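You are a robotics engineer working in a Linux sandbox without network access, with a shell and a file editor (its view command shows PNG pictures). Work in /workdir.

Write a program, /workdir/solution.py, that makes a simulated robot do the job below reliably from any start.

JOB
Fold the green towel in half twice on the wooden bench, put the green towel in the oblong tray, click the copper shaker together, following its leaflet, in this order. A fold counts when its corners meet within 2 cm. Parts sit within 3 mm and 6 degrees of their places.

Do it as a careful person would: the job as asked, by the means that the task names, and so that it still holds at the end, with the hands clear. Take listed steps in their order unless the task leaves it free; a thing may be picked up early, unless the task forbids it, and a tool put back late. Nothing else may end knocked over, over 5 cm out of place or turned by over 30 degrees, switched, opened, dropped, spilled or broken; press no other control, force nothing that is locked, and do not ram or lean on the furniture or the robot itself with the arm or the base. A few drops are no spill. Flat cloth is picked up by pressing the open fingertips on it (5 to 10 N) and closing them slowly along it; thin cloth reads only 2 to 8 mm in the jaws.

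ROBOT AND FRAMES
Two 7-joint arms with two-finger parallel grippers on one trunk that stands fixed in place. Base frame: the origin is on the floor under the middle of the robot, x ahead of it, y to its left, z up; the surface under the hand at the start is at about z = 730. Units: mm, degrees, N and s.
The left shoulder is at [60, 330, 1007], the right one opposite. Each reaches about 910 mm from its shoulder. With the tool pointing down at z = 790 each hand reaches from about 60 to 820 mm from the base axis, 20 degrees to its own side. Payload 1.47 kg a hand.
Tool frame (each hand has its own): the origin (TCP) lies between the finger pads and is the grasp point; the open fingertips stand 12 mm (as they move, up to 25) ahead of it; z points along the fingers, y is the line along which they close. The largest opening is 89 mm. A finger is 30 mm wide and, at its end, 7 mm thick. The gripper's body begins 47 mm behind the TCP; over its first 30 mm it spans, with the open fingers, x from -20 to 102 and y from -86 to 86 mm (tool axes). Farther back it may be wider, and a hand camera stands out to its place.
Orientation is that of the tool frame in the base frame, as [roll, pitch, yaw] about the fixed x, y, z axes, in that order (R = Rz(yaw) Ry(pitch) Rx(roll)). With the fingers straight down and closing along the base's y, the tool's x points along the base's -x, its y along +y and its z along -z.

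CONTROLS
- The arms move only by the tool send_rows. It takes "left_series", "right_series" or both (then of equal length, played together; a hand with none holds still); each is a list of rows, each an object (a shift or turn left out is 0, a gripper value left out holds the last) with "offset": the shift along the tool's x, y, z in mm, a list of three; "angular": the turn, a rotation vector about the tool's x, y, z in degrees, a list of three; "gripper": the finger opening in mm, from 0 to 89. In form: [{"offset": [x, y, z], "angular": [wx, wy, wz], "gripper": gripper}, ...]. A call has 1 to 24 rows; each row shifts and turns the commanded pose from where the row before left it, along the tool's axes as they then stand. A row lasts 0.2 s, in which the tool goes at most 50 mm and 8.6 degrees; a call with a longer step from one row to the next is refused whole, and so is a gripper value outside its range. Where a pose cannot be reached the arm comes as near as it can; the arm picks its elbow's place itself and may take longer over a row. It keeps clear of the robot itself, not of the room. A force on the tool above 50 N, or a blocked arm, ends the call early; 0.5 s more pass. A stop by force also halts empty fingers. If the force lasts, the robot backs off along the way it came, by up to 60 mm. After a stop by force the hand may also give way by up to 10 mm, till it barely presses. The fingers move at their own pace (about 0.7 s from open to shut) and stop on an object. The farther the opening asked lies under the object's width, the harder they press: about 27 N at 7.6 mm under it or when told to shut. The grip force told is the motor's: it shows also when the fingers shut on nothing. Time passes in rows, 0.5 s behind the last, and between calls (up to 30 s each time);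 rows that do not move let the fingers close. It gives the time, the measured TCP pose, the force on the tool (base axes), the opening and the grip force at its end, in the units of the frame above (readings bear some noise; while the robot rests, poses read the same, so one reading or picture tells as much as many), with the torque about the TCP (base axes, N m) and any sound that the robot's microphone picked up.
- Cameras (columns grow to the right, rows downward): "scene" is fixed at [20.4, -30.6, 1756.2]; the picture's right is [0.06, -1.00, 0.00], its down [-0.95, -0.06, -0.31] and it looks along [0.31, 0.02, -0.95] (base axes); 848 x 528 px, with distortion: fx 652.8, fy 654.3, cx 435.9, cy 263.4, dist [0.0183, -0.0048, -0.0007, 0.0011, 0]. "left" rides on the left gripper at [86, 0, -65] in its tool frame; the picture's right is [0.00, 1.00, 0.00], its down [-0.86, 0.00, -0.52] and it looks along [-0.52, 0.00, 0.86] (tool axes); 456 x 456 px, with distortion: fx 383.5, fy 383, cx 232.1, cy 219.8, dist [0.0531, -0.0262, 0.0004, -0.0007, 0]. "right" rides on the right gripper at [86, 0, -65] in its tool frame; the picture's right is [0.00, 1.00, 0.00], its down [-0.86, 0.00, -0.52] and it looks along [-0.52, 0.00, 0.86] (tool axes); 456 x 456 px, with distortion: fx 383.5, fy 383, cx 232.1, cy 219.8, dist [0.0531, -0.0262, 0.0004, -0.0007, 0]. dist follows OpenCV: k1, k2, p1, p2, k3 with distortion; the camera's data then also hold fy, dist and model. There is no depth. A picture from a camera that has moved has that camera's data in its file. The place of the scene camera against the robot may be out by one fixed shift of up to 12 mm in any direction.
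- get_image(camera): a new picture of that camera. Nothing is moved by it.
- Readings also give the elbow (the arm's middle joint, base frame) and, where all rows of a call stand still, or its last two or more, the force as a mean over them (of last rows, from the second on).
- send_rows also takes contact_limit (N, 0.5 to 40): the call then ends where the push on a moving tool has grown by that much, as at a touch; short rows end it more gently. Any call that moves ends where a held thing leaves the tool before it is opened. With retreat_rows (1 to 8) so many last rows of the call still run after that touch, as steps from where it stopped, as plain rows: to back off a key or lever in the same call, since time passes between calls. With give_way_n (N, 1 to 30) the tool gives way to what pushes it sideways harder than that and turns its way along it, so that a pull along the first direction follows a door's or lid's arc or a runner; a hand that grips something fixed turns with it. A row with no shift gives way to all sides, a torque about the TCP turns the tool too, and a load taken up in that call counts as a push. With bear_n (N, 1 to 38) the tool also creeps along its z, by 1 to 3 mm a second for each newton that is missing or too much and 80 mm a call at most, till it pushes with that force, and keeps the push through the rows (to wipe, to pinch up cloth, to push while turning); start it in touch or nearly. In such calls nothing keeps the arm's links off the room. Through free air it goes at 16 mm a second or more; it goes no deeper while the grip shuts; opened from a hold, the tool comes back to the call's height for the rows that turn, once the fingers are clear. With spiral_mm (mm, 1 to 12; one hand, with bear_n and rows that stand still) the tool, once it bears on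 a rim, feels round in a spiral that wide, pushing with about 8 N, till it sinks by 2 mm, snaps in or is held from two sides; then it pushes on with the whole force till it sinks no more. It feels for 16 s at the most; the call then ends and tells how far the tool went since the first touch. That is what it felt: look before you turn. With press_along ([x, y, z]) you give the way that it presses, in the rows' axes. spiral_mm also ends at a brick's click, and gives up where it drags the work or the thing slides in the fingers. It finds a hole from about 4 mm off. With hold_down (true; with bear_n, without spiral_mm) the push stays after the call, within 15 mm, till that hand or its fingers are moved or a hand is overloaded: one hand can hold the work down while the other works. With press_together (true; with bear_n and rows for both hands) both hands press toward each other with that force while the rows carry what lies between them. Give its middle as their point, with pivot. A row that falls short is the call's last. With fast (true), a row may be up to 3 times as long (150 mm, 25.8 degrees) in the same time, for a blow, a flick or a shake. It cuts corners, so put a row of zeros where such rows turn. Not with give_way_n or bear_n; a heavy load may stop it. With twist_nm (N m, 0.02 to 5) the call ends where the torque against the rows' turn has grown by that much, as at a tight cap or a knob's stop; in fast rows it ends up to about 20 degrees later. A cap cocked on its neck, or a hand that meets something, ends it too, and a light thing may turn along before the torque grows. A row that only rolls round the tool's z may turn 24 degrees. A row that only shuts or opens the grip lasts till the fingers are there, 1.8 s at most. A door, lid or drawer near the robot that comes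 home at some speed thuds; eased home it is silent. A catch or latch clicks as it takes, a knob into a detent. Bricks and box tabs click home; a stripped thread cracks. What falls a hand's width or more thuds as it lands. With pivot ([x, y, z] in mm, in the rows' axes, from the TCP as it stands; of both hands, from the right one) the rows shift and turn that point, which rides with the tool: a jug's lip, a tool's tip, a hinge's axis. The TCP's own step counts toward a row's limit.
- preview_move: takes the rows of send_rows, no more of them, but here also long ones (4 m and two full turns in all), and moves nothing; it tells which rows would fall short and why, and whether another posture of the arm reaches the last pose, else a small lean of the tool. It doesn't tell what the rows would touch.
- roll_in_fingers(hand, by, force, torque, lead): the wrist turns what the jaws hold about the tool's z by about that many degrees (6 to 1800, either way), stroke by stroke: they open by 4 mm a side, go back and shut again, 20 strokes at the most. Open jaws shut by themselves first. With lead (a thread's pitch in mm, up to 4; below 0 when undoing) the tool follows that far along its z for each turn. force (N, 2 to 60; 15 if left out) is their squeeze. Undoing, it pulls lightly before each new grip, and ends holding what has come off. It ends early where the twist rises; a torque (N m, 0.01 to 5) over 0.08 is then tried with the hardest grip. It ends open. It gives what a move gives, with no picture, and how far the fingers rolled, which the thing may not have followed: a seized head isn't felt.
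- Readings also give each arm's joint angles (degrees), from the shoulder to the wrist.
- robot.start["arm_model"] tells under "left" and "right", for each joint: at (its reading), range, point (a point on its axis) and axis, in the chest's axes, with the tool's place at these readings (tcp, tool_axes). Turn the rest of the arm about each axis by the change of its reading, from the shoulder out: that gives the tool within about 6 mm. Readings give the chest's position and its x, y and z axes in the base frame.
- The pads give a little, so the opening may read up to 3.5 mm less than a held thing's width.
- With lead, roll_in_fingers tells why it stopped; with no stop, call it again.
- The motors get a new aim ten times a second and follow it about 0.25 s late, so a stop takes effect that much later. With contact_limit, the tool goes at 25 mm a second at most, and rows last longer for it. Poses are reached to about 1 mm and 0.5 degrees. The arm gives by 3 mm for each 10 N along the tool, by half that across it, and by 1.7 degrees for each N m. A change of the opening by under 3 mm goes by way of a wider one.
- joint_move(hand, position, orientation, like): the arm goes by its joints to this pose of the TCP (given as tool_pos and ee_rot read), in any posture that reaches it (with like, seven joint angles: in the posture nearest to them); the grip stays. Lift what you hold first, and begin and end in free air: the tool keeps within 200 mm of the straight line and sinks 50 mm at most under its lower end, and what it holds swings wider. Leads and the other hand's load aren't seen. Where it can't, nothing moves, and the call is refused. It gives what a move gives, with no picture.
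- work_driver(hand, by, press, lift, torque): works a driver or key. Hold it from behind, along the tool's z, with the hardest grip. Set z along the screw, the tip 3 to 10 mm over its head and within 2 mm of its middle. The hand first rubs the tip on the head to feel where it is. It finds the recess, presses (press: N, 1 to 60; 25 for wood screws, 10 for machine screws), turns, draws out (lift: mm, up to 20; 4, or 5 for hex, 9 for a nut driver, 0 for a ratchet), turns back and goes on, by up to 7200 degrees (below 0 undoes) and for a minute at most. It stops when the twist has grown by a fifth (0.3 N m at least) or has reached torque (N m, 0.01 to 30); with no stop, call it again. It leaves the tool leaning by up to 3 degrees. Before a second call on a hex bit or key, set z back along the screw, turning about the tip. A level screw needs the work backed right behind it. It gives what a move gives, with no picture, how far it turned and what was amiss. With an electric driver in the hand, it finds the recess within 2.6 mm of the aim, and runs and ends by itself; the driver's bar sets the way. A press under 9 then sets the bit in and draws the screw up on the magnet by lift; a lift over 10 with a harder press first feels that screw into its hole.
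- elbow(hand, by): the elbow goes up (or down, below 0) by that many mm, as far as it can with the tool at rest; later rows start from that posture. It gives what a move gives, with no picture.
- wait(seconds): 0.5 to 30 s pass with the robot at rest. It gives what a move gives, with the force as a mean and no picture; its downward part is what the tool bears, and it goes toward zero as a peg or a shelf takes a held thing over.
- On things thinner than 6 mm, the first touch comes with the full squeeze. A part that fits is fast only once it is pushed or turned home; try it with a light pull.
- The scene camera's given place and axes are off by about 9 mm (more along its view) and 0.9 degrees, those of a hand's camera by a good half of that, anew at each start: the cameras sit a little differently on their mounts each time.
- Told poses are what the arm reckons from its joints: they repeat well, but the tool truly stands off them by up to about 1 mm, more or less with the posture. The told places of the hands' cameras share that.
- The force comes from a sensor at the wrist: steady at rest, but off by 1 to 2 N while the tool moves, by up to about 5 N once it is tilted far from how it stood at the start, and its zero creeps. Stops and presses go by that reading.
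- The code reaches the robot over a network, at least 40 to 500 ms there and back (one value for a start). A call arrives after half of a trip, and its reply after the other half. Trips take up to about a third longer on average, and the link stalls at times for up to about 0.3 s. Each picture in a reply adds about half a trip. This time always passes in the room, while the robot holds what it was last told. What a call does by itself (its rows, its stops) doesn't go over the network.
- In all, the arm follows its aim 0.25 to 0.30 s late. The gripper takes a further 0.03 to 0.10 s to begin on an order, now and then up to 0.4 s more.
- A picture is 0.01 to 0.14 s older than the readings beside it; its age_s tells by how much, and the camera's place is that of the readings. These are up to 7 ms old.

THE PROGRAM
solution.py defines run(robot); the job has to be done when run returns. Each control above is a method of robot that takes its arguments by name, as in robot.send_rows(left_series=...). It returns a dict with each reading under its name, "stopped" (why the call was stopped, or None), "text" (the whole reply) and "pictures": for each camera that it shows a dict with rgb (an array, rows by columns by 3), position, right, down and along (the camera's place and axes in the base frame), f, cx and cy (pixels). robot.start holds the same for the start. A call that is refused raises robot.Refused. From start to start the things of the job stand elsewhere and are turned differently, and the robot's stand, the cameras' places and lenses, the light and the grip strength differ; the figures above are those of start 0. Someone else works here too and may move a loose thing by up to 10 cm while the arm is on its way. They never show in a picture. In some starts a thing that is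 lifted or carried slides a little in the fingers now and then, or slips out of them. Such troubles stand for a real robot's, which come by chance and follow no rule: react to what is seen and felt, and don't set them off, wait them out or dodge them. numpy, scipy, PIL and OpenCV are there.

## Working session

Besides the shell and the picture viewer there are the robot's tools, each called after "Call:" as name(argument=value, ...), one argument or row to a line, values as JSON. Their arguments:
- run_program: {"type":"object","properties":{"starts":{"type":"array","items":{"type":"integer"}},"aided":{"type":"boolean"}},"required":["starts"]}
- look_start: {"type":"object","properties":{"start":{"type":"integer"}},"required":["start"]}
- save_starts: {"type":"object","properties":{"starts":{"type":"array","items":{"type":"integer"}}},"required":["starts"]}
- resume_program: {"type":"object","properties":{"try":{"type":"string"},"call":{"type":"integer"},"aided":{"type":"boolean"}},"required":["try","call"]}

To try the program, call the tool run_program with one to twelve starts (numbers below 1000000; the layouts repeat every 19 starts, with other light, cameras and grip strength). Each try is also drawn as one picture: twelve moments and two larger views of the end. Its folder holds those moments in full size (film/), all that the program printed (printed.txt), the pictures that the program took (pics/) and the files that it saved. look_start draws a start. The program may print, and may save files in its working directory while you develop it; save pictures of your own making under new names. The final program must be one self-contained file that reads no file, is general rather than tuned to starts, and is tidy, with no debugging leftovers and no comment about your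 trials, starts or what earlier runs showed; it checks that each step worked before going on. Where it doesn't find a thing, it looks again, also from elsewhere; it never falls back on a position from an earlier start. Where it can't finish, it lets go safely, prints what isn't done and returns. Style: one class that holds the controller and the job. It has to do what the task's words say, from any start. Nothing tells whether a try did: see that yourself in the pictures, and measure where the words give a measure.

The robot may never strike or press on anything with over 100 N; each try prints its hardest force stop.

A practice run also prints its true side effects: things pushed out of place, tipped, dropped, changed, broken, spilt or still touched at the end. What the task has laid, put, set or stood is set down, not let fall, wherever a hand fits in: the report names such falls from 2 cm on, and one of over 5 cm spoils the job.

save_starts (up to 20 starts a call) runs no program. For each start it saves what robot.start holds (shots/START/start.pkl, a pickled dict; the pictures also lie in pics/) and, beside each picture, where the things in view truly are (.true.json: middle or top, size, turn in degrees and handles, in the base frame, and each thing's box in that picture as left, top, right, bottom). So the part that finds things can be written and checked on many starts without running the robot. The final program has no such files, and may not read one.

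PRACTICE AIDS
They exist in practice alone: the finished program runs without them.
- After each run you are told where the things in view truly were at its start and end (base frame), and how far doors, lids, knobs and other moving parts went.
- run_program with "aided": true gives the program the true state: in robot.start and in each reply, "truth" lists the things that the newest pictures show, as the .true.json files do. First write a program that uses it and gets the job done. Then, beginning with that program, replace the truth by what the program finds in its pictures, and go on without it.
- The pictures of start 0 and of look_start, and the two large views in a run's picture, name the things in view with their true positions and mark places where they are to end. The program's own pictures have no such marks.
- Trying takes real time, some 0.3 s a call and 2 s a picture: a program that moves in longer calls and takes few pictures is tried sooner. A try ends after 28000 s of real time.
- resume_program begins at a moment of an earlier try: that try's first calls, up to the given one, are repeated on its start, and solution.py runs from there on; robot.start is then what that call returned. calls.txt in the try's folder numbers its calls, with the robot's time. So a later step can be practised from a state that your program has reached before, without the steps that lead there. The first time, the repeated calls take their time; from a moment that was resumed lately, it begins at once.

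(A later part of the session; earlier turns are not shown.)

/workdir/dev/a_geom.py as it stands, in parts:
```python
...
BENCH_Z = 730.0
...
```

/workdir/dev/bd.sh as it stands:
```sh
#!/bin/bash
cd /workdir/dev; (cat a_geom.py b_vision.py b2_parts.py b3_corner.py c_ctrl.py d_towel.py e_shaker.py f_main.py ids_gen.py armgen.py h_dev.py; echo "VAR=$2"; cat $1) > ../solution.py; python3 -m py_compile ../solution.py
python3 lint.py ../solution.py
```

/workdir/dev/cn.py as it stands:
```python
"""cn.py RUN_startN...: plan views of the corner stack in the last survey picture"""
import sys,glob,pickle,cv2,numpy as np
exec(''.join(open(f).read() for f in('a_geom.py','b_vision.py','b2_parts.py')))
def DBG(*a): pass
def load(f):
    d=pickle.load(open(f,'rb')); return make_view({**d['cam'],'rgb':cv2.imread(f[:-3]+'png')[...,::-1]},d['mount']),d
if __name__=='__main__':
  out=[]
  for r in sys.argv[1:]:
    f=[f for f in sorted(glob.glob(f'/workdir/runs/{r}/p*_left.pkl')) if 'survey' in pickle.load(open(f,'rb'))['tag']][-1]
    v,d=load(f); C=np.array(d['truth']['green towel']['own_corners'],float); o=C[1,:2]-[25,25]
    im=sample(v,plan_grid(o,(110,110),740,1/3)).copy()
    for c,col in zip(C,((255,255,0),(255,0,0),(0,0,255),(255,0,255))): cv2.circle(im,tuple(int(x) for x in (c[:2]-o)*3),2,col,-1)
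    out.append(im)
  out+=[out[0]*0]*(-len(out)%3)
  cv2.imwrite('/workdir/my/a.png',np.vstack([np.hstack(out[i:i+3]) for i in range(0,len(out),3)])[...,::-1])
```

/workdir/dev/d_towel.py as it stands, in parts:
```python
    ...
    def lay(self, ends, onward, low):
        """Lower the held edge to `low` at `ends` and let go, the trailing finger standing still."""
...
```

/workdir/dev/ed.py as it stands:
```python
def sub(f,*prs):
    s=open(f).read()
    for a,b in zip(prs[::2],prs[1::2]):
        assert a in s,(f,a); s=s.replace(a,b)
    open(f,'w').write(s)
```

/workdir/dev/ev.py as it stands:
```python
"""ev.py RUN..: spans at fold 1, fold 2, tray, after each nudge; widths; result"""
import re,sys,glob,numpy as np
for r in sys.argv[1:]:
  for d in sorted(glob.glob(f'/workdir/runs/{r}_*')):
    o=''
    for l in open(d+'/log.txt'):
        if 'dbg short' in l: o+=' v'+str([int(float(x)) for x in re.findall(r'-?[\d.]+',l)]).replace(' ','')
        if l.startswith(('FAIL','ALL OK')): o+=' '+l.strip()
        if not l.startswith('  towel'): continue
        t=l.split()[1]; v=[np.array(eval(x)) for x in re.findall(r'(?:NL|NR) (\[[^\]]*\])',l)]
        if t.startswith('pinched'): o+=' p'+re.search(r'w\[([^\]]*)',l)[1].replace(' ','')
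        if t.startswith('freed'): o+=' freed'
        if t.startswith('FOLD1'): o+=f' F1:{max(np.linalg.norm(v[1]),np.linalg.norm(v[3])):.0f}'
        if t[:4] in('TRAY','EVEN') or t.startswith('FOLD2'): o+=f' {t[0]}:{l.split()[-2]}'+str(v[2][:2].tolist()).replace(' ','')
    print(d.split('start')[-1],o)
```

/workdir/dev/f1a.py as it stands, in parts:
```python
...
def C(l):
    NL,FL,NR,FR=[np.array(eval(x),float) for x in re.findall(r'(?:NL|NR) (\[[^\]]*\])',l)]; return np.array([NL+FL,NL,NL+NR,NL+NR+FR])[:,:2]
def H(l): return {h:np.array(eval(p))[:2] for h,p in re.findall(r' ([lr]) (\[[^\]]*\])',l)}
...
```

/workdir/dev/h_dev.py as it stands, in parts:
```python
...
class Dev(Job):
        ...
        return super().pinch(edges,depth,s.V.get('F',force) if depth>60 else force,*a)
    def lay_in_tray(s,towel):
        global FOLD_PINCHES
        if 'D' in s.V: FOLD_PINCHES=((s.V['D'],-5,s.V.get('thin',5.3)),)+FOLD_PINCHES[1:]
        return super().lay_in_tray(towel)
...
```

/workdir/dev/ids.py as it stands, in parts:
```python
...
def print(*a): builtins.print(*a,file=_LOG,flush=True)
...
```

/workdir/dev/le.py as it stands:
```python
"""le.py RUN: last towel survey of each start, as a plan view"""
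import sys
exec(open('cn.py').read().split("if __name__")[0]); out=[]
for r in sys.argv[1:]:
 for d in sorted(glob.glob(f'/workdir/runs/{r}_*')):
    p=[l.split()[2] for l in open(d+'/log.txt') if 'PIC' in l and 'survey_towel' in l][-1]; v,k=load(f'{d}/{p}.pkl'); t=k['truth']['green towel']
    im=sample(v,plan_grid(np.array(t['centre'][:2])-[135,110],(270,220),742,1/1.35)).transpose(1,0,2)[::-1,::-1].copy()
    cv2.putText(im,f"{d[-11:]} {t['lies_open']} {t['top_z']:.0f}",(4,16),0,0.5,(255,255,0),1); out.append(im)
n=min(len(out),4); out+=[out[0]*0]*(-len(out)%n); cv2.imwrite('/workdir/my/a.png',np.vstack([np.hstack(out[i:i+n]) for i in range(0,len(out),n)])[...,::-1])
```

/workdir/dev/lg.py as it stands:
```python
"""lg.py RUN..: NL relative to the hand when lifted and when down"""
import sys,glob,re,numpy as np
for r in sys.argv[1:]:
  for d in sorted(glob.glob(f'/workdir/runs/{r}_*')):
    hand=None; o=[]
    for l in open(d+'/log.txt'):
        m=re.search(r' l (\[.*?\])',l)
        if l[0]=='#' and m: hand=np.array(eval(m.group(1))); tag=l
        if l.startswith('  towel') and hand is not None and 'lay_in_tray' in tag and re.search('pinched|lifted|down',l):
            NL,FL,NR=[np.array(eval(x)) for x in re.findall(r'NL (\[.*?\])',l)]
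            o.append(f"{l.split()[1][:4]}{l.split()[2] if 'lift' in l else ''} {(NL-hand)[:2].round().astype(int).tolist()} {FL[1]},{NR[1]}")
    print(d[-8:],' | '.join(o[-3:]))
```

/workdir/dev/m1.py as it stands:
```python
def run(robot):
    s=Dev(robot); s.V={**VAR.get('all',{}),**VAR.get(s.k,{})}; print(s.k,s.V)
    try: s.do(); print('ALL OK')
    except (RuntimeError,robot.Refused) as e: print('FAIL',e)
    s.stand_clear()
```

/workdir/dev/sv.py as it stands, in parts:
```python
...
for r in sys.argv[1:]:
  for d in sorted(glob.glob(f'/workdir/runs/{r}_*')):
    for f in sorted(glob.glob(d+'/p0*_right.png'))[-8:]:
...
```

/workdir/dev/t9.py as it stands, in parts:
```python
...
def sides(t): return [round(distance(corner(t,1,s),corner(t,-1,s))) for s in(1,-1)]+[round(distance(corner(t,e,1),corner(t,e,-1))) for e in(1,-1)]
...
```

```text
truly, at the start (base frame, mm): green towel middle [451.0, 96.0, 731.0], its own corners [[603.0, 313.0, 731.0], [307.0, 310.0, 734.0], [302.0, -111.0, 731.0], [602.0, -110.0, 732.0]], 100% lying open; wooden bench top [549.0, -201.0, 730.0], turned 90.0 degrees; tray top [432.0, 408.0, 734.0], turned -91.0 degrees; shaker boot middle [479.0, -192.0, 739.0], turned -111.0 degrees; shaker tin middle [436.0, -315.0, 774.0], turned -77.0 degrees; strainer middle [346.0, -190.0, 737.0], turned 67.0 degrees; shaker dome middle [568.0, -259.0, 751.0], turned -180.0 degrees; shaker cap middle [281.0, -282.0, 739.0], turned -101.0 degrees; blue box inner wall middle [428.0, -401.0, 731.0], turned to 0.0 degrees (shut 90.0, open 0.0); blue box wall top middle [428.0, -428.0, 731.0], turned to -0.0 degrees (shut 90.0, open 0.0); blue box front wall middle [428.0, -455.0, 731.0], turned to -0.0 degrees (shut 90.0, open 0.0); brandy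 middle [612.0, -380.0, 739.0], turned -90.0 degrees; blue box right front ear middle [313.0, -454.0, 731.0], turned to -0.0 degrees (shut 90.0, open 0.0); blue box left front ear middle [544.0, -454.0, 731.0], turned to -0.0 degrees (shut 90.0, open 0.0); shaker leaflet middle [752.0, -120.0, 863.0], turned -90.0 degrees
truly, at the end (base frame, mm): green towel middle [435.0, 439.0, 743.0], its own corners [[329.0, 382.0, 736.0], [337.0, 384.0, 735.0], [332.0, 383.0, 745.0], [326.0, 385.0, 737.0]], 23% lying open; wooden bench top [549.0, -201.0, 730.0], turned 90.0 degrees; tray top [433.0, 432.0, 734.0], turned -91.0 degrees; shaker boot middle [479.0, -192.0, 739.0], turned -111.0 degrees; shaker tin middle [436.0, -315.0, 774.0], turned -77.0 degrees; strainer middle [346.0, -190.0, 737.0], turned 67.0 degrees; shaker dome middle [568.0, -259.0, 751.0], turned -180.0 degrees; shaker cap middle [281.0, -282.0, 739.0], turned -101.0 degrees; blue box right front ear middle [313.0, -454.0, 731.0], turned to -0.0 degrees (shut 90.0, open 0.0); blue box right side middle [313.0, -566.0, 731.0], turned to 0.0 degrees (shut 90.0, open 0.0); blue box front wall middle [428.0, -455.0, 731.0], turned to -0.0 degrees (shut 90.0, open 0.0); oblong tray middle [433.0, 432.0, 740.0], turned -91.0 degrees; blue box wall top middle [428.0, -428.0, 731.0], turned to -0.0 degrees (shut 90.0, open 0.0); blue box inner wall middle [428.0, -401.0, 731.0], turned to 0.0 degrees (shut 90.0, open 0.0); ring handle middle [405.0, 630.0, 760.0], turned 90.0 degrees; blue box middle [428.0, -566.0, 731.0], turned -180.0 degrees
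truly, parts that move: blue box inner wall turns from 90 (shut) to 0 (open) degrees: 0 at the start, 0 to 0 on the way, 0 at the end; blue box wall top turns from 90 (shut) to 0 (open) degrees: -0 at the start, -0 to -0 on the way, -0 at the end; blue box front wall turns from 90 (shut) to 0 (open) degrees: -0 at the start, -0 to -0 on the way, -0 at the end; blue box right front ear turns from 90 (shut) to 0 (open) degrees: -0 at the start, -0 to -0 on the way, -0 at the end; blue box left front ear turns from 90 (shut) to 0 (open) degrees: -0 at the start, -0 to -0 on the way, -0 at the end; blue box right side turns from 90 (shut) to 0 (open) degrees: 0 at the start, 0 to 0 on the way, 0 at the end; blue box right back ear turns from 90 (shut) to 0 (open) degrees: 0 at the start, 0 to 0 on the way, 0 at the end; blue box back wall turns from 90 (shut) to 0 (open) degrees: -0 at the start, -0 to -0 on the way, -0 at the end

start 108: the program ran to its end; ended at 265 s after 114 calls; force stops 0; side effects: none; picture: runs/123_start108/film.png
truly, at the start (base frame, mm): green towel middle [610.0, -12.0, 731.0], its own corners [[770.0, 201.0, 731.0], [470.0, 207.0, 731.0], [457.0, -215.0, 731.0], [757.0, -221.0, 732.0]], 100% lying open; wooden bench top [699.0, -301.0, 730.0], turned 90.0 degrees; tray top [557.0, 325.0, 734.0], turned -92.0 degrees; shaker boot middle [616.0, -306.0, 739.0], turned -133.0 degrees; shaker tin middle [642.0, -427.0, 774.0], turned -113.0 degrees; strainer middle [518.0, -366.0, 737.0], turned -82.0 degrees; shaker dome middle [738.0, -314.0, 751.0], turned 172.0 degrees; shaker cap middle [448.0, -403.0, 739.0], turned 95.0 degrees
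truly, at the end (base frame, mm): green towel middle [555.0, 330.0, 743.0], its own corners [[455.0, 264.0, 737.0], [460.0, 268.0, 735.0], [456.0, 266.0, 741.0], [452.0, 266.0, 738.0]], 24% lying open; wooden bench top [699.0, -301.0, 730.0], turned 90.0 degrees; tray top [557.0, 325.0, 734.0], turned -92.0 degrees; shaker boot middle [616.0, -306.0, 739.0], turned -133.0 degrees; shaker tin middle [642.0, -427.0, 774.0], turned -113.0 degrees; strainer middle [518.0, -366.0, 737.0], turned -82.0 degrees; shaker dome middle [738.0, -314.0, 751.0], turned 172.0 degrees; shaker cap middle [448.0, -403.0, 739.0], turned 95.0 degrees; blue box right front ear middle [463.0, -554.0, 731.0], turned to -0.0 degrees (shut 90.0, open 0.0); ring handle middle [555.0, 530.0, 760.0], turned 90.0 degrees; blue box right side middle [463.0, -666.0, 731.0], turned to 0.0 degrees (shut 90.0, open 0.0); blue box inner wall middle [578.0, -501.0, 731.0], turned to 0.0 degrees (shut 90.0, open 0.0); blue box wall top middle [578.0, -528.0, 731.0], turned to -0.0 degrees (shut 90.0, open 0.0); cover ring middle [555.0, 605.0, 736.0], turned 90.0 degrees; blue box front wall middle [578.0, -555.0, 731.0], turned to -0.0 degrees (shut 90.0, open 0.0); oblong tray middle [557.0, 325.0, 740.0], turned -92.0 degrees
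truly, parts that move: blue box right front ear turns from 90 (shut) to 0 (open) degrees: -0 at the start, -0 to -0 on the way, -0 at the end; blue box right side turns from 90 (shut) to 0 (open) degrees: 0 at the start, 0 to 0 on the way, 0 at the end; blue box inner wall turns from 90 (shut) to 0 (open) degrees: 0 at the start, 0 to 0 on the way, 0 at the end; blue box wall top turns from 90 (shut) to 0 (open) degrees: -0 at the start, -0 to -0 on the way, -0 at the end; blue box front wall turns from 90 (shut) to 0 (open) degrees: -0 at the start, -0 to -0 on the way, -0 at the end; blue box left front ear turns from 90 (shut) to 0 (open) degrees: -0 at the start, -0 to -0 on the way, -0 at the end

start 105: the program ran to its end; ended at 325 s after 151 calls; force stops 0; side effects: none; picture: runs/123_start105/film.png
truly, at the start (base frame, mm): green towel middle [451.0, 96.0, 731.0], its own corners [[603.0, 313.0, 731.0], [307.0, 310.0, 734.0], [302.0, -111.0, 731.0], [602.0, -110.0, 732.0]], 100% lying open; wooden bench top [549.0, -201.0, 730.0], turned 90.0 degrees; shaker boot middle [479.0, -192.0, 739.0], turned -111.0 degrees; shaker tin middle [436.0, -315.0, 774.0], turned -77.0 degrees; strainer middle [346.0, -190.0, 737.0], turned 67.0 degrees; shaker dome middle [568.0, -259.0, 751.0], turned -180.0 degrees; shaker cap middle [281.0, -282.0, 739.0], turned -101.0 degrees; blue box inner wall middle [428.0, -401.0, 731.0], turned to 0.0 degrees (shut 90.0, open 0.0); shaker leaflet middle [752.0, -120.0, 863.0], turned -90.0 degrees; blue box wall top middle [428.0, -428.0, 731.0], turned to -0.0 degrees (shut 90.0, open 0.0); blue box front wall middle [428.0, -455.0, 731.0], turned to -0.0 degrees (shut 90.0, open 0.0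); blue box right front ear middle [313.0, -454.0, 731.0], turned to -0.0 degrees (shut 90.0, open 0.0); brandy middle [612.0, -380.0, 739.0], turned -90.0 degrees; blue box left front ear middle [544.0, -454.0, 731.0], turned to -0.0 degrees (shut 90.0, open 0.0); oblong tray middle [432.0, 408.0, 740.0], turned -91.0 degrees; curacao middle [612.0, -485.0, 739.0], turned -90.0 degrees
truly, at the end (base frame, mm): green towel middle [436.0, 425.0, 742.0], its own corners [[325.0, 367.0, 736.0], [333.0, 367.0, 735.0], [333.0, 371.0, 745.0], [329.0, 365.0, 739.0]], 24% lying open; wooden bench top [549.0, -201.0, 730.0], turned 90.0 degrees; tray top [436.0, 428.0, 734.0], turned -90.0 degrees; shaker boot middle [479.0, -192.0, 739.0], turned -111.0 degrees; shaker tin middle [436.0, -315.0, 774.0], turned -77.0 degrees; strainer middle [346.0, -190.0, 737.0], turned 67.0 degrees; shaker dome middle [568.0, -259.0, 751.0], turned -180.0 degrees; shaker cap middle [281.0, -282.0, 739.0], turned -101.0 degrees; blue box right front ear middle [313.0, -454.0, 731.0], turned to -0.0 degrees (shut 90.0, open 0.0); blue box right side middle [313.0, -566.0, 731.0], turned to 0.0 degrees (shut 90.0, open 0.0); blue box front wall middle [428.0, -455.0, 731.0], turned to -0.0 degrees (shut 90.0, open 0.0); blue box wall top middle [428.0, -428.0, 731.0], turned to -0.0 degrees (shut 90.0, open 0.0); oblong tray middle [436.0, 428.0, 740.0], turned -90.0 degrees; blue box inner wall middle [428.0, -401.0, 731.0], turned to 0.0 degrees (shut 90.0, open 0.0); ring handle middle [405.0, 630.0, 760.0], turned 90.0 degrees; blue box middle [428.0, -566.0, 731.0], turned -180.0 degrees
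truly, parts that move: blue box inner wall turns from 90 (shut) to 0 (open) degrees: 0 at the start, 0 to 0 on the way, 0 at the end; blue box wall top turns from 90 (shut) to 0 (open) degrees: -0 at the start, -0 to -0 on the way, -0 at the end; blue box front wall turns from 90 (shut) to 0 (open) degrees: -0 at the start, -0 to -0 on the way, -0 at the end; blue box right front ear turns from 90 (shut) to 0 (open) degrees: -0 at the start, -0 to -0 on the way, -0 at the end; blue box left front ear turns from 90 (shut) to 0 (open) degrees: -0 at the start, -0 to -0 on the way, -0 at the end; blue box right side turns from 90 (shut) to 0 (open) degrees: 0 at the start, 0 to 0 on the way, 0 at the end; blue box right back ear turns from 90 (shut) to 0 (open) degrees: 0 at the start, 0 to 0 on the way, 0 at the end; blue box back wall turns from 90 (shut) to 0 (open) degrees: -0 at the start, -0 to -0 on the way, -0 at the end

start 98: the program ran to its end; ended at 231 s after 119 calls; force stops 0; side effects: none; picture: runs/123_start98/film.png
truly, at the start (base frame, mm): green towel middle [616.0, -54.0, 731.0], its own corners [[773.0, 161.0, 731.0], [473.0, 163.0, 731.0], [466.0, -259.0, 731.0], [765.0, -261.0, 732.0]], 100% lying open; wooden bench top [699.0, -351.0, 730.0], turned 90.0 degrees; shaker boot middle [608.0, -368.0, 739.0], turned -37.0 degrees; shaker tin middle [679.0, -459.0, 774.0], turned 104.0 degrees; strainer middle [471.0, -418.0, 737.0], turned 136.0 degrees; shaker dome middle [703.0, -372.0, 751.0], turned 80.0 degrees; shaker cap middle [550.0, -462.0, 739.0], turned 114.0 degrees; blue box right front ear middle [462.0, -604.0, 731.0], turned to -0.0 degrees (shut 90.0, open 0.0); blue box inner wall middle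 [578.0, -551.0, 731.0], turned to 0.0 degrees (shut 90.0, open 0.0); blue box wall top middle [578.0, -578.0, 731.0], turned to -0.0 degrees (shut 90.0, open 0.0); blue box front wall middle [578.0, -606.0, 731.0], turned to -0.0 degrees (shut 90.0, open 0.0)
truly, at the end (base frame, mm): green towel middle [645.0, 277.0, 743.0], its own corners [[544.0, 217.0, 736.0], [554.0, 223.0, 735.0], [550.0, 215.0, 742.0], [544.0, 216.0, 738.0]], 23% lying open; wooden bench top [699.0, -351.0, 730.0], turned 90.0 degrees; tray top [644.0, 275.0, 734.0], turned -91.0 degrees; shaker boot middle [608.0, -368.0, 739.0], turned -37.0 degrees; shaker tin middle [679.0, -459.0, 774.0], turned 104.0 degrees; strainer middle [471.0, -418.0, 737.0], turned 136.0 degrees; shaker dome middle [703.0, -372.0, 751.0], turned 80.0 degrees; shaker cap middle [550.0, -462.0, 739.0], turned 114.0 degrees; blue box right front ear middle [462.0, -604.0, 731.0], turned to -0.0 degrees (shut 90.0, open 0.0); ring handle middle [555.0, 480.0, 760.0], turned 90.0 degrees; cover ring middle [555.0, 555.0, 736.0], turned 90.0 degrees; blue box inner wall middle [578.0, -551.0, 731.0], turned to 0.0 degrees (shut 90.0, open 0.0); foot collar middle [555.0, 630.0, 745.0], turned 90.0 degrees; blue box right side middle [462.0, -716.0, 731.0], turned to 0.0 degrees (shut 90.0, open 0.0); blue box wall top middle [578.0, -578.0, 731.0], turned to -0.0 degrees (shut 90.0, open 0.0); blue box front wall middle [578.0, -606.0, 731.0], turned to -0.0 degrees (shut 90.0, open 0.0)
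truly, parts that move: blue box right front ear turns from 90 (shut) to 0 (open) degrees: -0 at the start, -0 to -0 on the way, -0 at the end; blue box inner wall turns from 90 (shut) to 0 (open) degrees: 0 at the start, 0 to 0 on the way, 0 at the end; blue box wall top turns from 90 (shut) to 0 (open) degrees: -0 at the start, -0 to -0 on the way, -0 at the end; blue box front wall turns from 90 (shut) to 0 (open) degrees: -0 at the start, -0 to -0 on the way, -0 at the end; blue box right side turns from 90 (shut) to 0 (open) degrees: 0 at the start, 0 to 0 on the way, 0 at the end; blue box left front ear turns from 90 (shut) to 0 (open) degrees: -0 at the start, -0 to -0 on the way, -0 at the end

start 103: the program ran to its end; ended at 260 s after 118 calls; force stops 0; side effects: none; picture: runs/123_start103/film.png
truly, at the start (base frame, mm): green towel middle [605.0, -71.0, 731.0], its own corners [[763.0, 144.0, 731.0], [462.0, 147.0, 731.0], [454.0, -276.0, 731.0], [754.0, -279.0, 732.0]], 100% lying open; wooden bench top [699.0, -351.0, 730.0], turned 90.0 degrees; tray top [581.0, 280.0, 734.0], turned -90.0 degrees; shaker boot middle [582.0, -407.0, 739.0], turned -4.0 degrees; shaker tin middle [494.0, -433.0, 774.0], turned 82.0 degrees; strainer middle [498.0, -350.0, 737.0], turned -172.0 degrees; shaker dome middle [674.0, -408.0, 751.0], turned 83.0 degrees; shaker cap middle [574.0, -480.0, 739.0], turned -71.0 degrees; blue box right front ear middle [463.0, -604.0, 731.0], turned to -0.0 degrees (shut 90.0, open 0.0); blue box inner wall middle [578.0, -551.0, 731.0], turned to 0.0 degrees (shut 90.0, open 0.0); blue box wall top middle [578.0, -578.0, 731.0], turned to -0.0 degrees (shut 90.0, open 0.0); blue box front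 wall middle [578.0, -605.0, 731.0], turned to -0.0 degrees (shut 90.0, open 0.0); blue box right side middle [463.0, -716.0, 731.0], turned to 0.0 degrees (shut 90.0, open 0.0)
truly, at the end (base frame, mm): green towel middle [585.0, 281.0, 742.0], its own corners [[490.0, 214.0, 737.0], [499.0, 214.0, 735.0], [491.0, 218.0, 742.0], [486.0, 213.0, 739.0]], 25% lying open; wooden bench top [699.0, -351.0, 730.0], turned 90.0 degrees; tray top [581.0, 280.0, 734.0], turned -90.0 degrees; shaker boot middle [582.0, -407.0, 739.0], turned -4.0 degrees; shaker tin middle [494.0, -433.0, 774.0], turned 82.0 degrees; strainer middle [498.0, -350.0, 737.0], turned -172.0 degrees; shaker dome middle [674.0, -408.0, 751.0], turned 83.0 degrees; shaker cap middle [574.0, -480.0, 739.0], turned -71.0 degrees; blue box right front ear middle [463.0, -604.0, 731.0], turned to -0.0 degrees (shut 90.0, open 0.0); ring handle middle [555.0, 480.0, 760.0], turned 90.0 degrees; cover ring middle [555.0, 555.0, 736.0], turned 90.0 degrees; blue box inner wall middle [578.0, -551.0, 731.0], turned to 0.0 degrees (shut 90.0, open 0.0); blue box right side middle [463.0, -716.0, 731.0], turned to 0.0 degrees (shut 90.0, open 0.0); blue box wall top middle [578.0, -578.0, 731.0], turned to -0.0 degrees (shut 90.0, open 0.0); blue box front wall middle [578.0, -605.0, 731.0], turned to -0.0 degrees (shut 90.0, open 0.0)
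truly, parts that move: blue box right front ear turns from 90 (shut) to 0 (open) degrees: -0 at the start, -0 to -0 on the way, -0 at the end; blue box inner wall turns from 90 (shut) to 0 (open) degrees: 0 at the start, 0 to 0 on the way, 0 at the end; blue box wall top turns from 90 (shut) to 0 (open) degrees: -0 at the start, -0 to -0 on the way, -0 at the end; blue box front wall turns from 90 (shut) to 0 (open) degrees: -0 at the start, -0 to -0 on the way, -0 at the end; blue box right side turns from 90 (shut) to 0 (open) degrees: 0 at the start, 0 to 0 on the way, 0 at the end; blue box left front ear turns from 90 (shut) to 0 (open) degrees: -0 at the start, -0 to -0 on the way, -0 at the end

start 107: the program ran to its end; ended at 307 s after 139 calls; force stops 0; side effects: none; picture: runs/123_start107/film.png
truly, at the start (base frame, mm): green towel middle [628.0, -33.0, 731.0], its own corners [[782.0, 183.0, 731.0], [483.0, 182.0, 731.0], [481.0, -240.0, 731.0], [780.0, -237.0, 737.0]], 100% lying open; wooden bench top [699.0, -301.0, 730.0], turned 90.0 degrees; tray top [627.0, 312.0, 734.0], turned -92.0 degrees; shaker boot middle [593.0, -330.0, 739.0], turned -48.0 degrees; shaker tin middle [471.0, -272.0, 774.0], turned -22.0 degrees; strainer middle [492.0, -374.0, 737.0], turned 16.0 degrees; shaker dome middle [708.0, -354.0, 751.0], turned 151.0 degrees; shaker cap middle [629.0, -421.0, 739.0], turned -102.0 degrees; blue box right front ear middle [463.0, -554.0, 731.0], turned to -0.0 degrees (shut 90.0, open 0.0); blue box inner wall middle [578.0, -501.0, 731.0], turned to 0.0 degrees (shut 90.0, open 0.0); blue box wall top middle [578.0, -528.0, 731.0], turned to -0.0 degrees (shut 90.0, open 0.0); blue box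 front wall middle [578.0, -555.0, 731.0], turned to -0.0 degrees (shut 90.0, open 0.0); blue box right side middle [463.0, -666.0, 731.0], turned to 0.0 degrees (shut 90.0, open 0.0)
truly, at the end (base frame, mm): green towel middle [630.0, 304.0, 742.0], its own corners [[528.0, 256.0, 736.0], [534.0, 228.0, 735.0], [525.0, 242.0, 740.0], [518.0, 248.0, 736.0]], 27% lying open; wooden bench top [699.0, -301.0, 730.0], turned 90.0 degrees; tray top [627.0, 312.0, 734.0], turned -92.0 degrees; shaker boot middle [593.0, -330.0, 739.0], turned -48.0 degrees; shaker tin middle [471.0, -272.0, 774.0], turned -22.0 degrees; strainer middle [492.0, -374.0, 737.0], turned 16.0 degrees; shaker dome middle [708.0, -354.0, 751.0], turned 151.0 degrees; shaker cap middle [629.0, -421.0, 739.0], turned -102.0 degrees; blue box right front ear middle [463.0, -554.0, 731.0], turned to -0.0 degrees (shut 90.0, open 0.0); ring handle middle [555.0, 530.0, 760.0], turned 90.0 degrees; blue box right side middle [463.0, -666.0, 731.0], turned to 0.0 degrees (shut 90.0, open 0.0); blue box inner wall middle [578.0, -501.0, 731.0], turned to 0.0 degrees (shut 90.0, open 0.0); blue box wall top middle [578.0, -528.0, 731.0], turned to -0.0 degrees (shut 90.0, open 0.0); blue box front wall middle [578.0, -555.0, 731.0], turned to -0.0 degrees (shut 90.0, open 0.0)
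truly, parts that move: blue box right front ear turns from 90 (shut) to 0 (open) degrees: -0 at the start, -0 to -0 on the way, -0 at the end; blue box inner wall turns from 90 (shut) to 0 (open) degrees: 0 at the start, 0 to 0 on the way, 0 at the end; blue box wall top turns from 90 (shut) to 0 (open) degrees: -0 at the start, -0 to -0 on the way, -0 at the end; blue box front wall turns from 90 (shut) to 0 (open) degrees: -0 at the start, -0 to -0 on the way, -0 at the end; blue box right side turns from 90 (shut) to 0 (open) degrees: 0 at the start, 0 to 0 on the way, 0 at the end; blue box left front ear turns from 90 (shut) to 0 (open) degrees: -0 at the start, -0 to -0 on the way, -0 at the end
```

```bash
cd /workdir/dev; python3 ev.py 123; python3 lg.py 123; python3 le.py 123;  grep "  towel\|dbg " ../runs/123_start107/log.txt | cut -c3-130 | tail -42
```

```text
103  p3.1,2.7 F1:16 p6.2 F:12[-1,0] p6.6 T:9[-3,2] E:14[-8,4] v[-3,-5] ALL OK
104  p4.4,3.2 F1:13 p6.4 F:16[-8,-1] p7.6 T:13[-2,-8] E:13[-4,-7] v[-6,-4] ALL OK
105  freed p3.4,4.6 F1:13 p6.8 F:13[-8,-6] p9.1 T:13[1,4] E:13[0,4] v[-9,-6] ALL OK
107  p2.4,2.4 F1:14 p7.7 F:13[4,6] p13.6 T:37[-7,35] E:38[-13,35] v[-30,-26] E:29[-9,14] v[-8,-14] ALL OK
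108  p2.9,3.5 F1:9 p7.7 F:9[-2,-4] p8.0 T:7[1,-1] E:9[-4,-2] v[-5,-1] ALL OK
123  p2.9,3.3 F1:8 p7.9 F:10[-4,-4] p14.3 T:8[2,4] E:8[-1,4] v[-3,-6] ALL OK
142  p3.9,2.7 F1:13 p7.5 F:12[1,-2] p12.3 T:23[5,21] E:24[1,22] v[-8,-24] E:14[8,-3] v[-13,-6] ALL OK
143  freed p3.6,4.0 F1:15 p8.0 F:13[-10,0] p10.0 T:11[-4,-3] E:11[-5,-1] v[-9,-4] ALL OK
28  p4.5,2.9 F1:9 p7.7 F:13[-8,-2] p12.5 T:10[-4,4] E:11[-7,4] v[-5,-9] ALL OK
47  p2.6,2.6 F1:10 p5.9 F:15[-12,-2] p10.9 T:10[1,-8] E:12[0,-8] v[-8,-5] ALL OK
9  p4.3,2.8 F1:9 p7.1 F:15[-10,-8] p7.1 T:9[5,-4] E:8[4,-4] v[-7,-3] ALL OK
98  p3.1,3.1 F1:11 p6.8 F:16[-11,-7] p10.4 T:12[-3,-8] E:13[-4,-8] v[-8,0] ALL OK
start103 liftw6.6 [-95, -42] -8,-7 | down [-79, -83] -3,2
start104 liftw7.2 [-95, -36] -15,-18 | down [-89, -65] -9,-10
start105 liftw7.2 [-97, -55] -7,-7 | down [-96, -79] -1,4
start107 liftw13.6 [-90, -52] -4,0 | down [-90, -105] 27,33
start108 liftw5.8 [-101, -46] -5,-6 | down [-92, -75] -4,-1
start123 liftw13.2 [-94, -56] -5,-6 | down [-91, -83] 0,4
start142 liftw11.7 [-95, -61] -9,5 | down [-91, -97] 2,21
start143 liftw8.0 [-94, -38] -12,-15 | down [-90, -69] -3,-4
_start28 liftw12.5 [-93, -67] -9,-11 | down [-89, -93] -4,4
_start47 liftw9.6 [-94, -56] -11,-19 | down [-92, -80] -4,-8
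3_start9 liftw6.0 [-100, -50] -12,-18 | down [-98, -78] -4,-4
_start98 liftw9.6 [-92, -33] -16,-24 | down [-82, -73] -6,-8
 dbg dome [ 708.77 -357.36] 0.93
 dbg cap [ 627.77 -423.36] 0.98
 dbg filled 2167
 dbg lie tin 0:0.88 86:0.47 180:0.62
 dbg lie tin 0:0.90
 dbg pull 33.1 48.59 29.6 [-48.59   0.06]
towel slid ((-49.0, 0.0), (-49.0, 0.0)) NL [434, 182, 731] FL-NL [299, 2, 0] NR-NL [-1, -423, 0] FR-NR [300, 4, 1] top 732 open 
 dbg free 26.16
 dbg slack 2.01
 dbg slack 2.01
towel pinched w[2.4, 2.4] NL [439, 182, 731] FL-NL [287, -14, 2] NR-NL [-1, -423, 0] FR-NR [284, 21, 4] top 745 open 0.95 span 5
towel over NL [425, 183, 731] FL-NL [69, -4, 48] NR-NL [-3, -423, 0] FR-NR [78, 18, 51] top 791 open 0.52 span 428 425
towel down NL [425, 183, 731] FL-NL [51, -2, 18] NR-NL [-3, -423, 0] FR-NR [54, 14, 20] top 759 open 0.52 span 425 424
towel opened NL [425, 183, 731] FL-NL [-2, 2, 11] NR-NL [-3, -422, 0] FR-NR [-5, 11, 10] top 748 open 0.52 span 424 424
towel FOLD1 NL [427, 183, 731] FL-NL [-3, 3, 5] NR-NL [-5, -421, 0] FR-NR [-7, 10, 6] top 746 open 0.52 span 424 424
 dbg sides [298.   300.01 420.02] [147.17 150.62 414.08]
 dbg room [60.  0.] 37.0 -40.59
towel slid ((60.0, 0.0), (60.0, 0.0)) NL [485, 183, 731] FL-NL [-3, 3, 6] NR-NL [-3, -421, 0] FR-NR [-7, 9, 6] top 746 open 0.52
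towel pinched w[7.7] NL [484, 180, 731] FL-NL [-3, 3, 6] NR-NL [17, -408, 13] FR-NR [-2, 11, 22] top 766 open 0.5 span 412 411
towel lifted NL [484, 180, 731] FL-NL [-3, 3, 6] NR-NL [18, -338, 58] FR-NR [-4, 3, 33] top 822 open 0.43 span 349 342
 dbg rest 46.24
towel down NL [484, 182, 731] FL-NL [-3, 2, 2] NR-NL [16, -53, 9] FR-NR [-5, -2, 26] top 771 open 0.25 span 67 59
towel opened NL [484, 181, 731] FL-NL [-4, 3, 4] NR-NL [6, 5, 17] FR-NR [-6, 8, -8] top 756 open 0.27 span 19 13
towel FOLD2 NL [489, 182, 731] FL-NL [-3, 3, 1] NR-NL [4, 6, 10] FR-NR [-6, 6, -7] top 751 open 0.27 span 13 12
 dbg sides [147.28 148.49 207.54] [144.   153.   213.34]
 dbg tray 0.65
towel slid ((67.0, -65.0)) NL [524, -42, 731] FL-NL [-4, -3, 1] NR-NL [-6, 3, 9] FR-NR [-7, -5, -6] top 751 open 0.28 span 13 13
towel pinched w[13.6] NL [526, -45, 731] FL-NL [-4, -3, 1] NR-NL [-7, 1, 8] FR-NR [-6, -3, -5] top 773 open 0.21 span 13 13
towel lifted w13.6 NL [525, -29, 731] FL-NL [-3, -4, 1] NR-NL [-6, 0, 5] FR-NR [-7, -3, -2] top 815 open 0.19 span 14 13
towel down NL [532, 223, 735] FL-NL [-2, 27, 1] NR-NL [-5, 33, 6] FR-NR [-6, -4, -3] top 789 open 0.24 span 34 33
towel opened NL [533, 229, 735] FL-NL [-4, 29, 1] NR-NL [-7, 35, 8] FR-NR [-6, -3, -5] top 778 open 0.26 span 37 36
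towel TRAY NL [533, 229, 735] FL-NL [-4, 29, 1] NR-NL [-7, 35, 8] FR-NR [-6, -3, -5] top 778 open 0.26 span 37 36
towel slid ((0.0, 0.0)) NL [533, 229, 735] FL-NL [-7, 29, 1] NR-NL [-13, 35, 7] FR-NR [-3, -3, -5] top 767 open 0.27 span 38 37
towel EVENpat NL [533, 229, 735] FL-NL [-7, 29, 1] NR-NL [-13, 35, 7] FR-NR [-3, -3, -5] top 767 open 0.27 span 38 37
 dbg tray 0.65
 dbg inside -2.34 [188.53 199.06 174.  ]
 dbg match 0.66
 dbg short [-30.37 -26.59]
towel slid ((1.0, -27.0)) NL [534, 228, 735] FL-NL [-6, 28, 1] NR-NL [-9, 14, 5] FR-NR [-7, 6, -4] top 770 open 0.27 span 29 29
towel EVEN NL [534, 228, 735] FL-NL [-6, 28, 1] NR-NL [-9, 14, 5] FR-NR [-7, 6, -4] top 770 open 0.27 span 29 29
 dbg match 0.86
 dbg short [ -8.84 -14.52]
```

View /workdir/my/a.png

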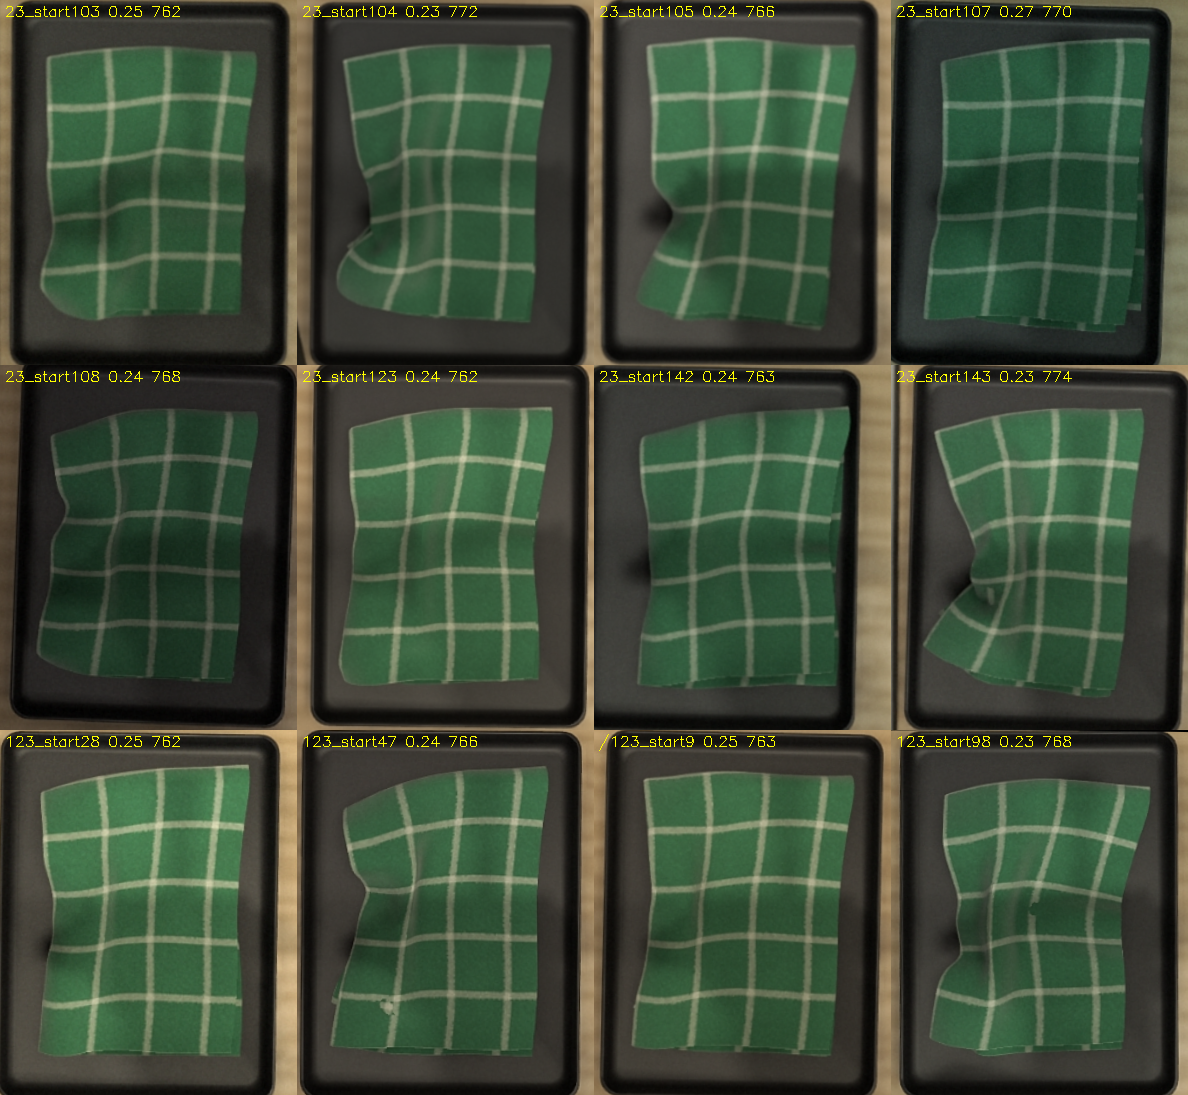

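```bash
cd /workdir/dev; cat > s3.py <<'E'
"""s3.py RUN..: overhang (along the drag) of FL,FR,NR over NL by stage"""
import sys,glob,re,numpy as np
rows=[]
for r in sys.argv[1:]:
  for d in sorted(glob.glob(f'/workdir/runs/{r}_*')):
    S={}; W=[]; prev=None; sides=[]; hand=None
    for l in open(d+'/log.txt'):
        m=re.search(r' l (\[.*?\])',l)
        if l[0]=='#' and m: hand=np.array(eval(m.group(1)))
        if 'dbg sides' in l: sides.append([float(x) for x in re.findall(r'[\d.]+',l)])
        if not l.startswith('  towel'): continue
        t=l.split()[1]; NL,FL,NR,FR=[np.array(eval(x)) for x in re.findall(r'(?:NL|NR) (\[[^\]]*\])',l)]; FR=FR+NR; cur=(NL,FL,FR,NR,int(l.split()[-2]),hand)
        if t.startswith('pinched'):
            W.append(eval(re.search(r'w(\[[^\]]*\])',l)[1]))
            if 'FOLD2' in S and 'pre' not in S: S['pre']=prev; S['w3']=W[-1][0]
            if 'FOLD1' not in S: S['w1']=W[-1][1]; S['p1']=cur
        for k in('over','down','FOLD1','FOLD2'):
            if t.startswith(k): S.setdefault(k,cur)
        if t.startswith('EVENpat'): S['end']=cur
        prev=cur
    if 'end' not in S: continue
    o=[S['w1'],S['p1'][1][0]+S['p1'][0][0]-S['p1'][5][0],S['down'][5][0]-S['down'][0][0],S['FOLD1'][1][0],sides[0][3]*2-sides[0][0],*[S['FOLD2'][i][0] for i in(1,2,3)],S['FOLD2'][4],*[S['pre'][i][1] for i in(1,2,3)],S['w3'],*[S['end'][i][1] for i in(1,2,3)],S['end'][4]]
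    rows.append(o); print(d[14:].replace('start','').ljust(8),'w%.1f flap%3.0f hand%3.0f F1%4d vis%4.0f | F2%4d%4d%4d s%2d | pre%4d%4d%4d w%4.1f | end%4d%4d%4d s%2d'%tuple(o))
A=np.array(rows,float); np.set_printoptions(precision=1,suppress=True,linewidth=150); print(A.mean(0)); print(A.std(0)); print(np.corrcoef(A.T)[3].round(2)*10); np.save('s3.npy',A)
E
python3 s3.py 103 122 123
```

```text
103_100  w3.2 flap 17 hand 29 F1 -11 vis  -5 | F2 -11 -18 -17 s19 | pre -11 -18 -17 w10.9 | end   0  -3  -3 s 8
103_101  w2.9 flap 22 hand 30 F1  -8 vis  -7 | F2  -9  -9  -3 s12 | pre -10 -10  -4 w 9.6 | end   0  -1  -3 s 9
103_102  w2.4 flap 30 hand 24 F1  -6 vis  -6 | F2  -7  -5  -1 s 9 | pre  -6  -5  -1 w10.0 | end  -2  -3  -4 s 9
103_103  w4.7 flap 24 hand 30 F1  -6 vis  -4 | F2  -6  -6  -2 s10 | pre  -6  -6  -3 w10.9 | end  -1  -3  -2 s 9
103_104  w2.8 flap 23 hand 29 F1  -2 vis  -4 | F2  -3  -4  -5 s14 | pre  -3  -5  -5 w 6.8 | end  22  23  19 s26
103_105  w2.7 flap  3 hand 30 F1  -4 vis -12 | F2  -5  -6  -8 s13 | pre  -5  -6  -8 w 6.5 | end   7   6   1 s13
103_106  w3.3 flap 17 hand 28 F1  -8 vis  -1 | F2  -9  -7  -6 s10 | pre  -9  -8  -7 w11.6 | end  -3  -3  -3 s 8
103_108  w2.9 flap 19 hand 30 F1  -4 vis  -4 | F2  -4  -1   0 s 8 | pre  -4  -2  -1 w11.5 | end   0   9  15 s18
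103_109  w3.2 flap 17 hand 30 F1 -10 vis  -1 | F2 -11 -16 -14 s18 | pre -10 -16 -13 w11.6 | end  -1  -5  -3 s10
103_98   w2.9 flap 27 hand 27 F1  -7 vis  -2 | F2  -7  -8  -3 s12 | pre  -7  -8  -4 w12.0 | end  -2  -4  -2 s 9
103_99   w2.9 flap 20 hand 28 F1 -13 vis  -3 | F2 -13 -14 -11 s15 | pre -13 -13 -12 w 7.2 | end  -2  -3  -4 s12
122_104  w2.8 flap 25 hand 28 F1  -3 vis  -4 | F2  -4  -5  -3 s10 | pre  -4  -5  -3 w 8.8 | end   0  -1   0 s 9
122_108  w2.9 flap 18 hand 30 F1  -3 vis  -4 | F2  -4  -6  -1 s12 | pre  -4  -7  -2 w10.2 | end   4  -1   0 s15
122_123  w3.3 flap 29 hand 28 F1  -7 vis  -6 | F2  -7  -8  -4 s11 | pre  -7  -9  -5 w 7.7 | end  -5  -6  -5 s10
122_142  w3.6 flap 25 hand 27 F1  -7 vis  -6 | F2  -7  -7  -3 s10 | pre  -8  -8  -4 w 7.5 | end  -6  -4  -3 s 9
122_25   w2.9 flap 18 hand 28 F1  -5 vis  -4 | F2  -5  -7  -2 s 9 | pre  -6  -8  -3 w 6.1 | end  -3  -3   1 s 9
122_28   w4.0 flap 19 hand 29 F1 -10 vis  -4 | F2  -9 -14 -10 s15 | pre  -9 -14 -10 w11.5 | end   0  -4  -3 s10
122_29   w2.9 flap  1 hand 28 F1  -7 vis  -8 | F2 -15 -19 -17 s22 | pre -15 -19 -17 w 7.6 | end  -3  -6  -8 s12
122_47   w2.6 flap 18 hand 26 F1  -6 vis  -4 | F2  -6 -11  -1 s14 | pre  -6 -11  -1 w11.9 | end   6   0   8 s16
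122_66   w4.0 flap 18 hand 28 F1  -7 vis  -1 | F2  -8 -11 -11 s15 | pre  -8 -11 -10 w 6.1 | end  -6  -8  -7 s11
122_69   w2.9 flap 17 hand 29 F1  -6 vis  -8 | F2  -7  -6  -3 s10 | pre  -6  -6  -4 w 8.4 | end  -3  -3   0 s 7
122_85   w2.7 flap 26 hand 27 F1  -3 vis  -5 | F2  -4  -2   4 s11 | pre  -4  -3   3 w 6.2 | end  -3  -3   2 s 9
122_9    w3.6 flap 20 hand 26 F1  -8 vis  -4 | F2  -8 -12  -9 s12 | pre  -8 -12  -9 w10.4 | end  -4 -10 -10 s12
123_103  w2.7 flap 28 hand 30 F1  -7 vis  -6 | F2  -7  -9  -1 s12 | pre  -7  -8  -1 w 6.6 | end   0  -1   4 s14
123_104  w3.2 flap 20 hand 28 F1 -12 vis  -3 | F2 -12 -16  -8 s16 | pre -12 -16  -8 w 7.6 | end  -8 -11  -7 s13
123_105  w4.6 flap  7 hand 31 F1  -4 vis -11 | F2  -7  -9  -8 s13 | pre  -7 -10  -9 w 9.1 | end   0  -2   4 s13
123_107  w2.4 flap 26 hand 30 F1  -3 vis  -4 | F2  -3  -2   4 s13 | pre  -3  -2   3 w13.6 | end  29  32  35 s38
123_108  w3.5 flap 18 hand 30 F1  -4 vis  -4 | F2  -4  -2  -2 s 9 | pre  -4  -2  -2 w 8.0 | end  -4  -2  -2 s 9
123_123  w3.3 flap 24 hand 27 F1  -5 vis  -4 | F2  -5  -7  -4 s10 | pre  -5  -6  -4 w14.3 | end   0  -1   4 s 8
123_142  w2.7 flap 28 hand 26 F1  -8 vis  -3 | F2  -9  -5   1 s12 | pre  -9  -6   0 w12.3 | end   3   7  22 s24
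123_143  w4.0 flap  6 hand 28 F1  -9 vis  -8 | F2 -12  -9 -10 s13 | pre -11  -8 -11 w10.0 | end  -2   1  -1 s11
123_28   w2.9 flap 18 hand 27 F1  -7 vis  -6 | F2  -7 -11  -8 s13 | pre  -8 -11  -9 w12.5 | end  -3  -4   4 s11
123_47   w2.6 flap 19 hand 26 F1  -9 vis   0 | F2  -9 -14 -12 s15 | pre  -9 -14 -12 w10.9 | end  -3  -9  -8 s12
123_9    w2.8 flap 19 hand 27 F1  -7 vis  -4 | F2  -6  -9 -10 s15 | pre  -7 -10 -11 w 7.1 | end  -4  -6  -4 s 8
123_98   w3.1 flap 18 hand 27 F1  -9 vis  -2 | F2  -9 -13 -11 s16 | pre  -8 -13 -11 w10.4 | end  -6  -7  -8 s13
[ 3.1 19.6 28.2 -6.7 -4.5 -7.4 -8.8 -5.7 12.8 -7.4 -9.  -6.1  9.5 -0.1 -1.1  0.8 12.4]
[0.6 6.8 1.5 2.6 2.5 2.9 4.6 5.3 3.  2.8 4.4 5.  2.3 7.1 8.2 9.2 6. ]
[-1.5  0.9  1.8 10.  -2.8  8.6  7.8  6.2 -5.1  8.5  7.6  6.3 -0.9  4.8  5.2  4.9  3.1]
```

```bash
cd /workdir/dev; python3 - <<'E'
from ed import sub
sub('h_dev.py',"    def lay_in_tray(s,towel):\n","""    def lay(s,ends,onward,low):
        if len(ends)==2 and low==BENCH_Z+16: ends={h:e-s.V.get('less',0)*onward for h,e in ends.items()}
        return super().lay(ends,onward,low)
    def lay_in_tray(s,towel):
""")
E
./bd.sh m1.py "{'all':dict(shaker=0,D=73,F=15,thin=3.0,less=3)}"; python3 mock.py 13 035 | tail -3
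```

```text
mock calls 142
```

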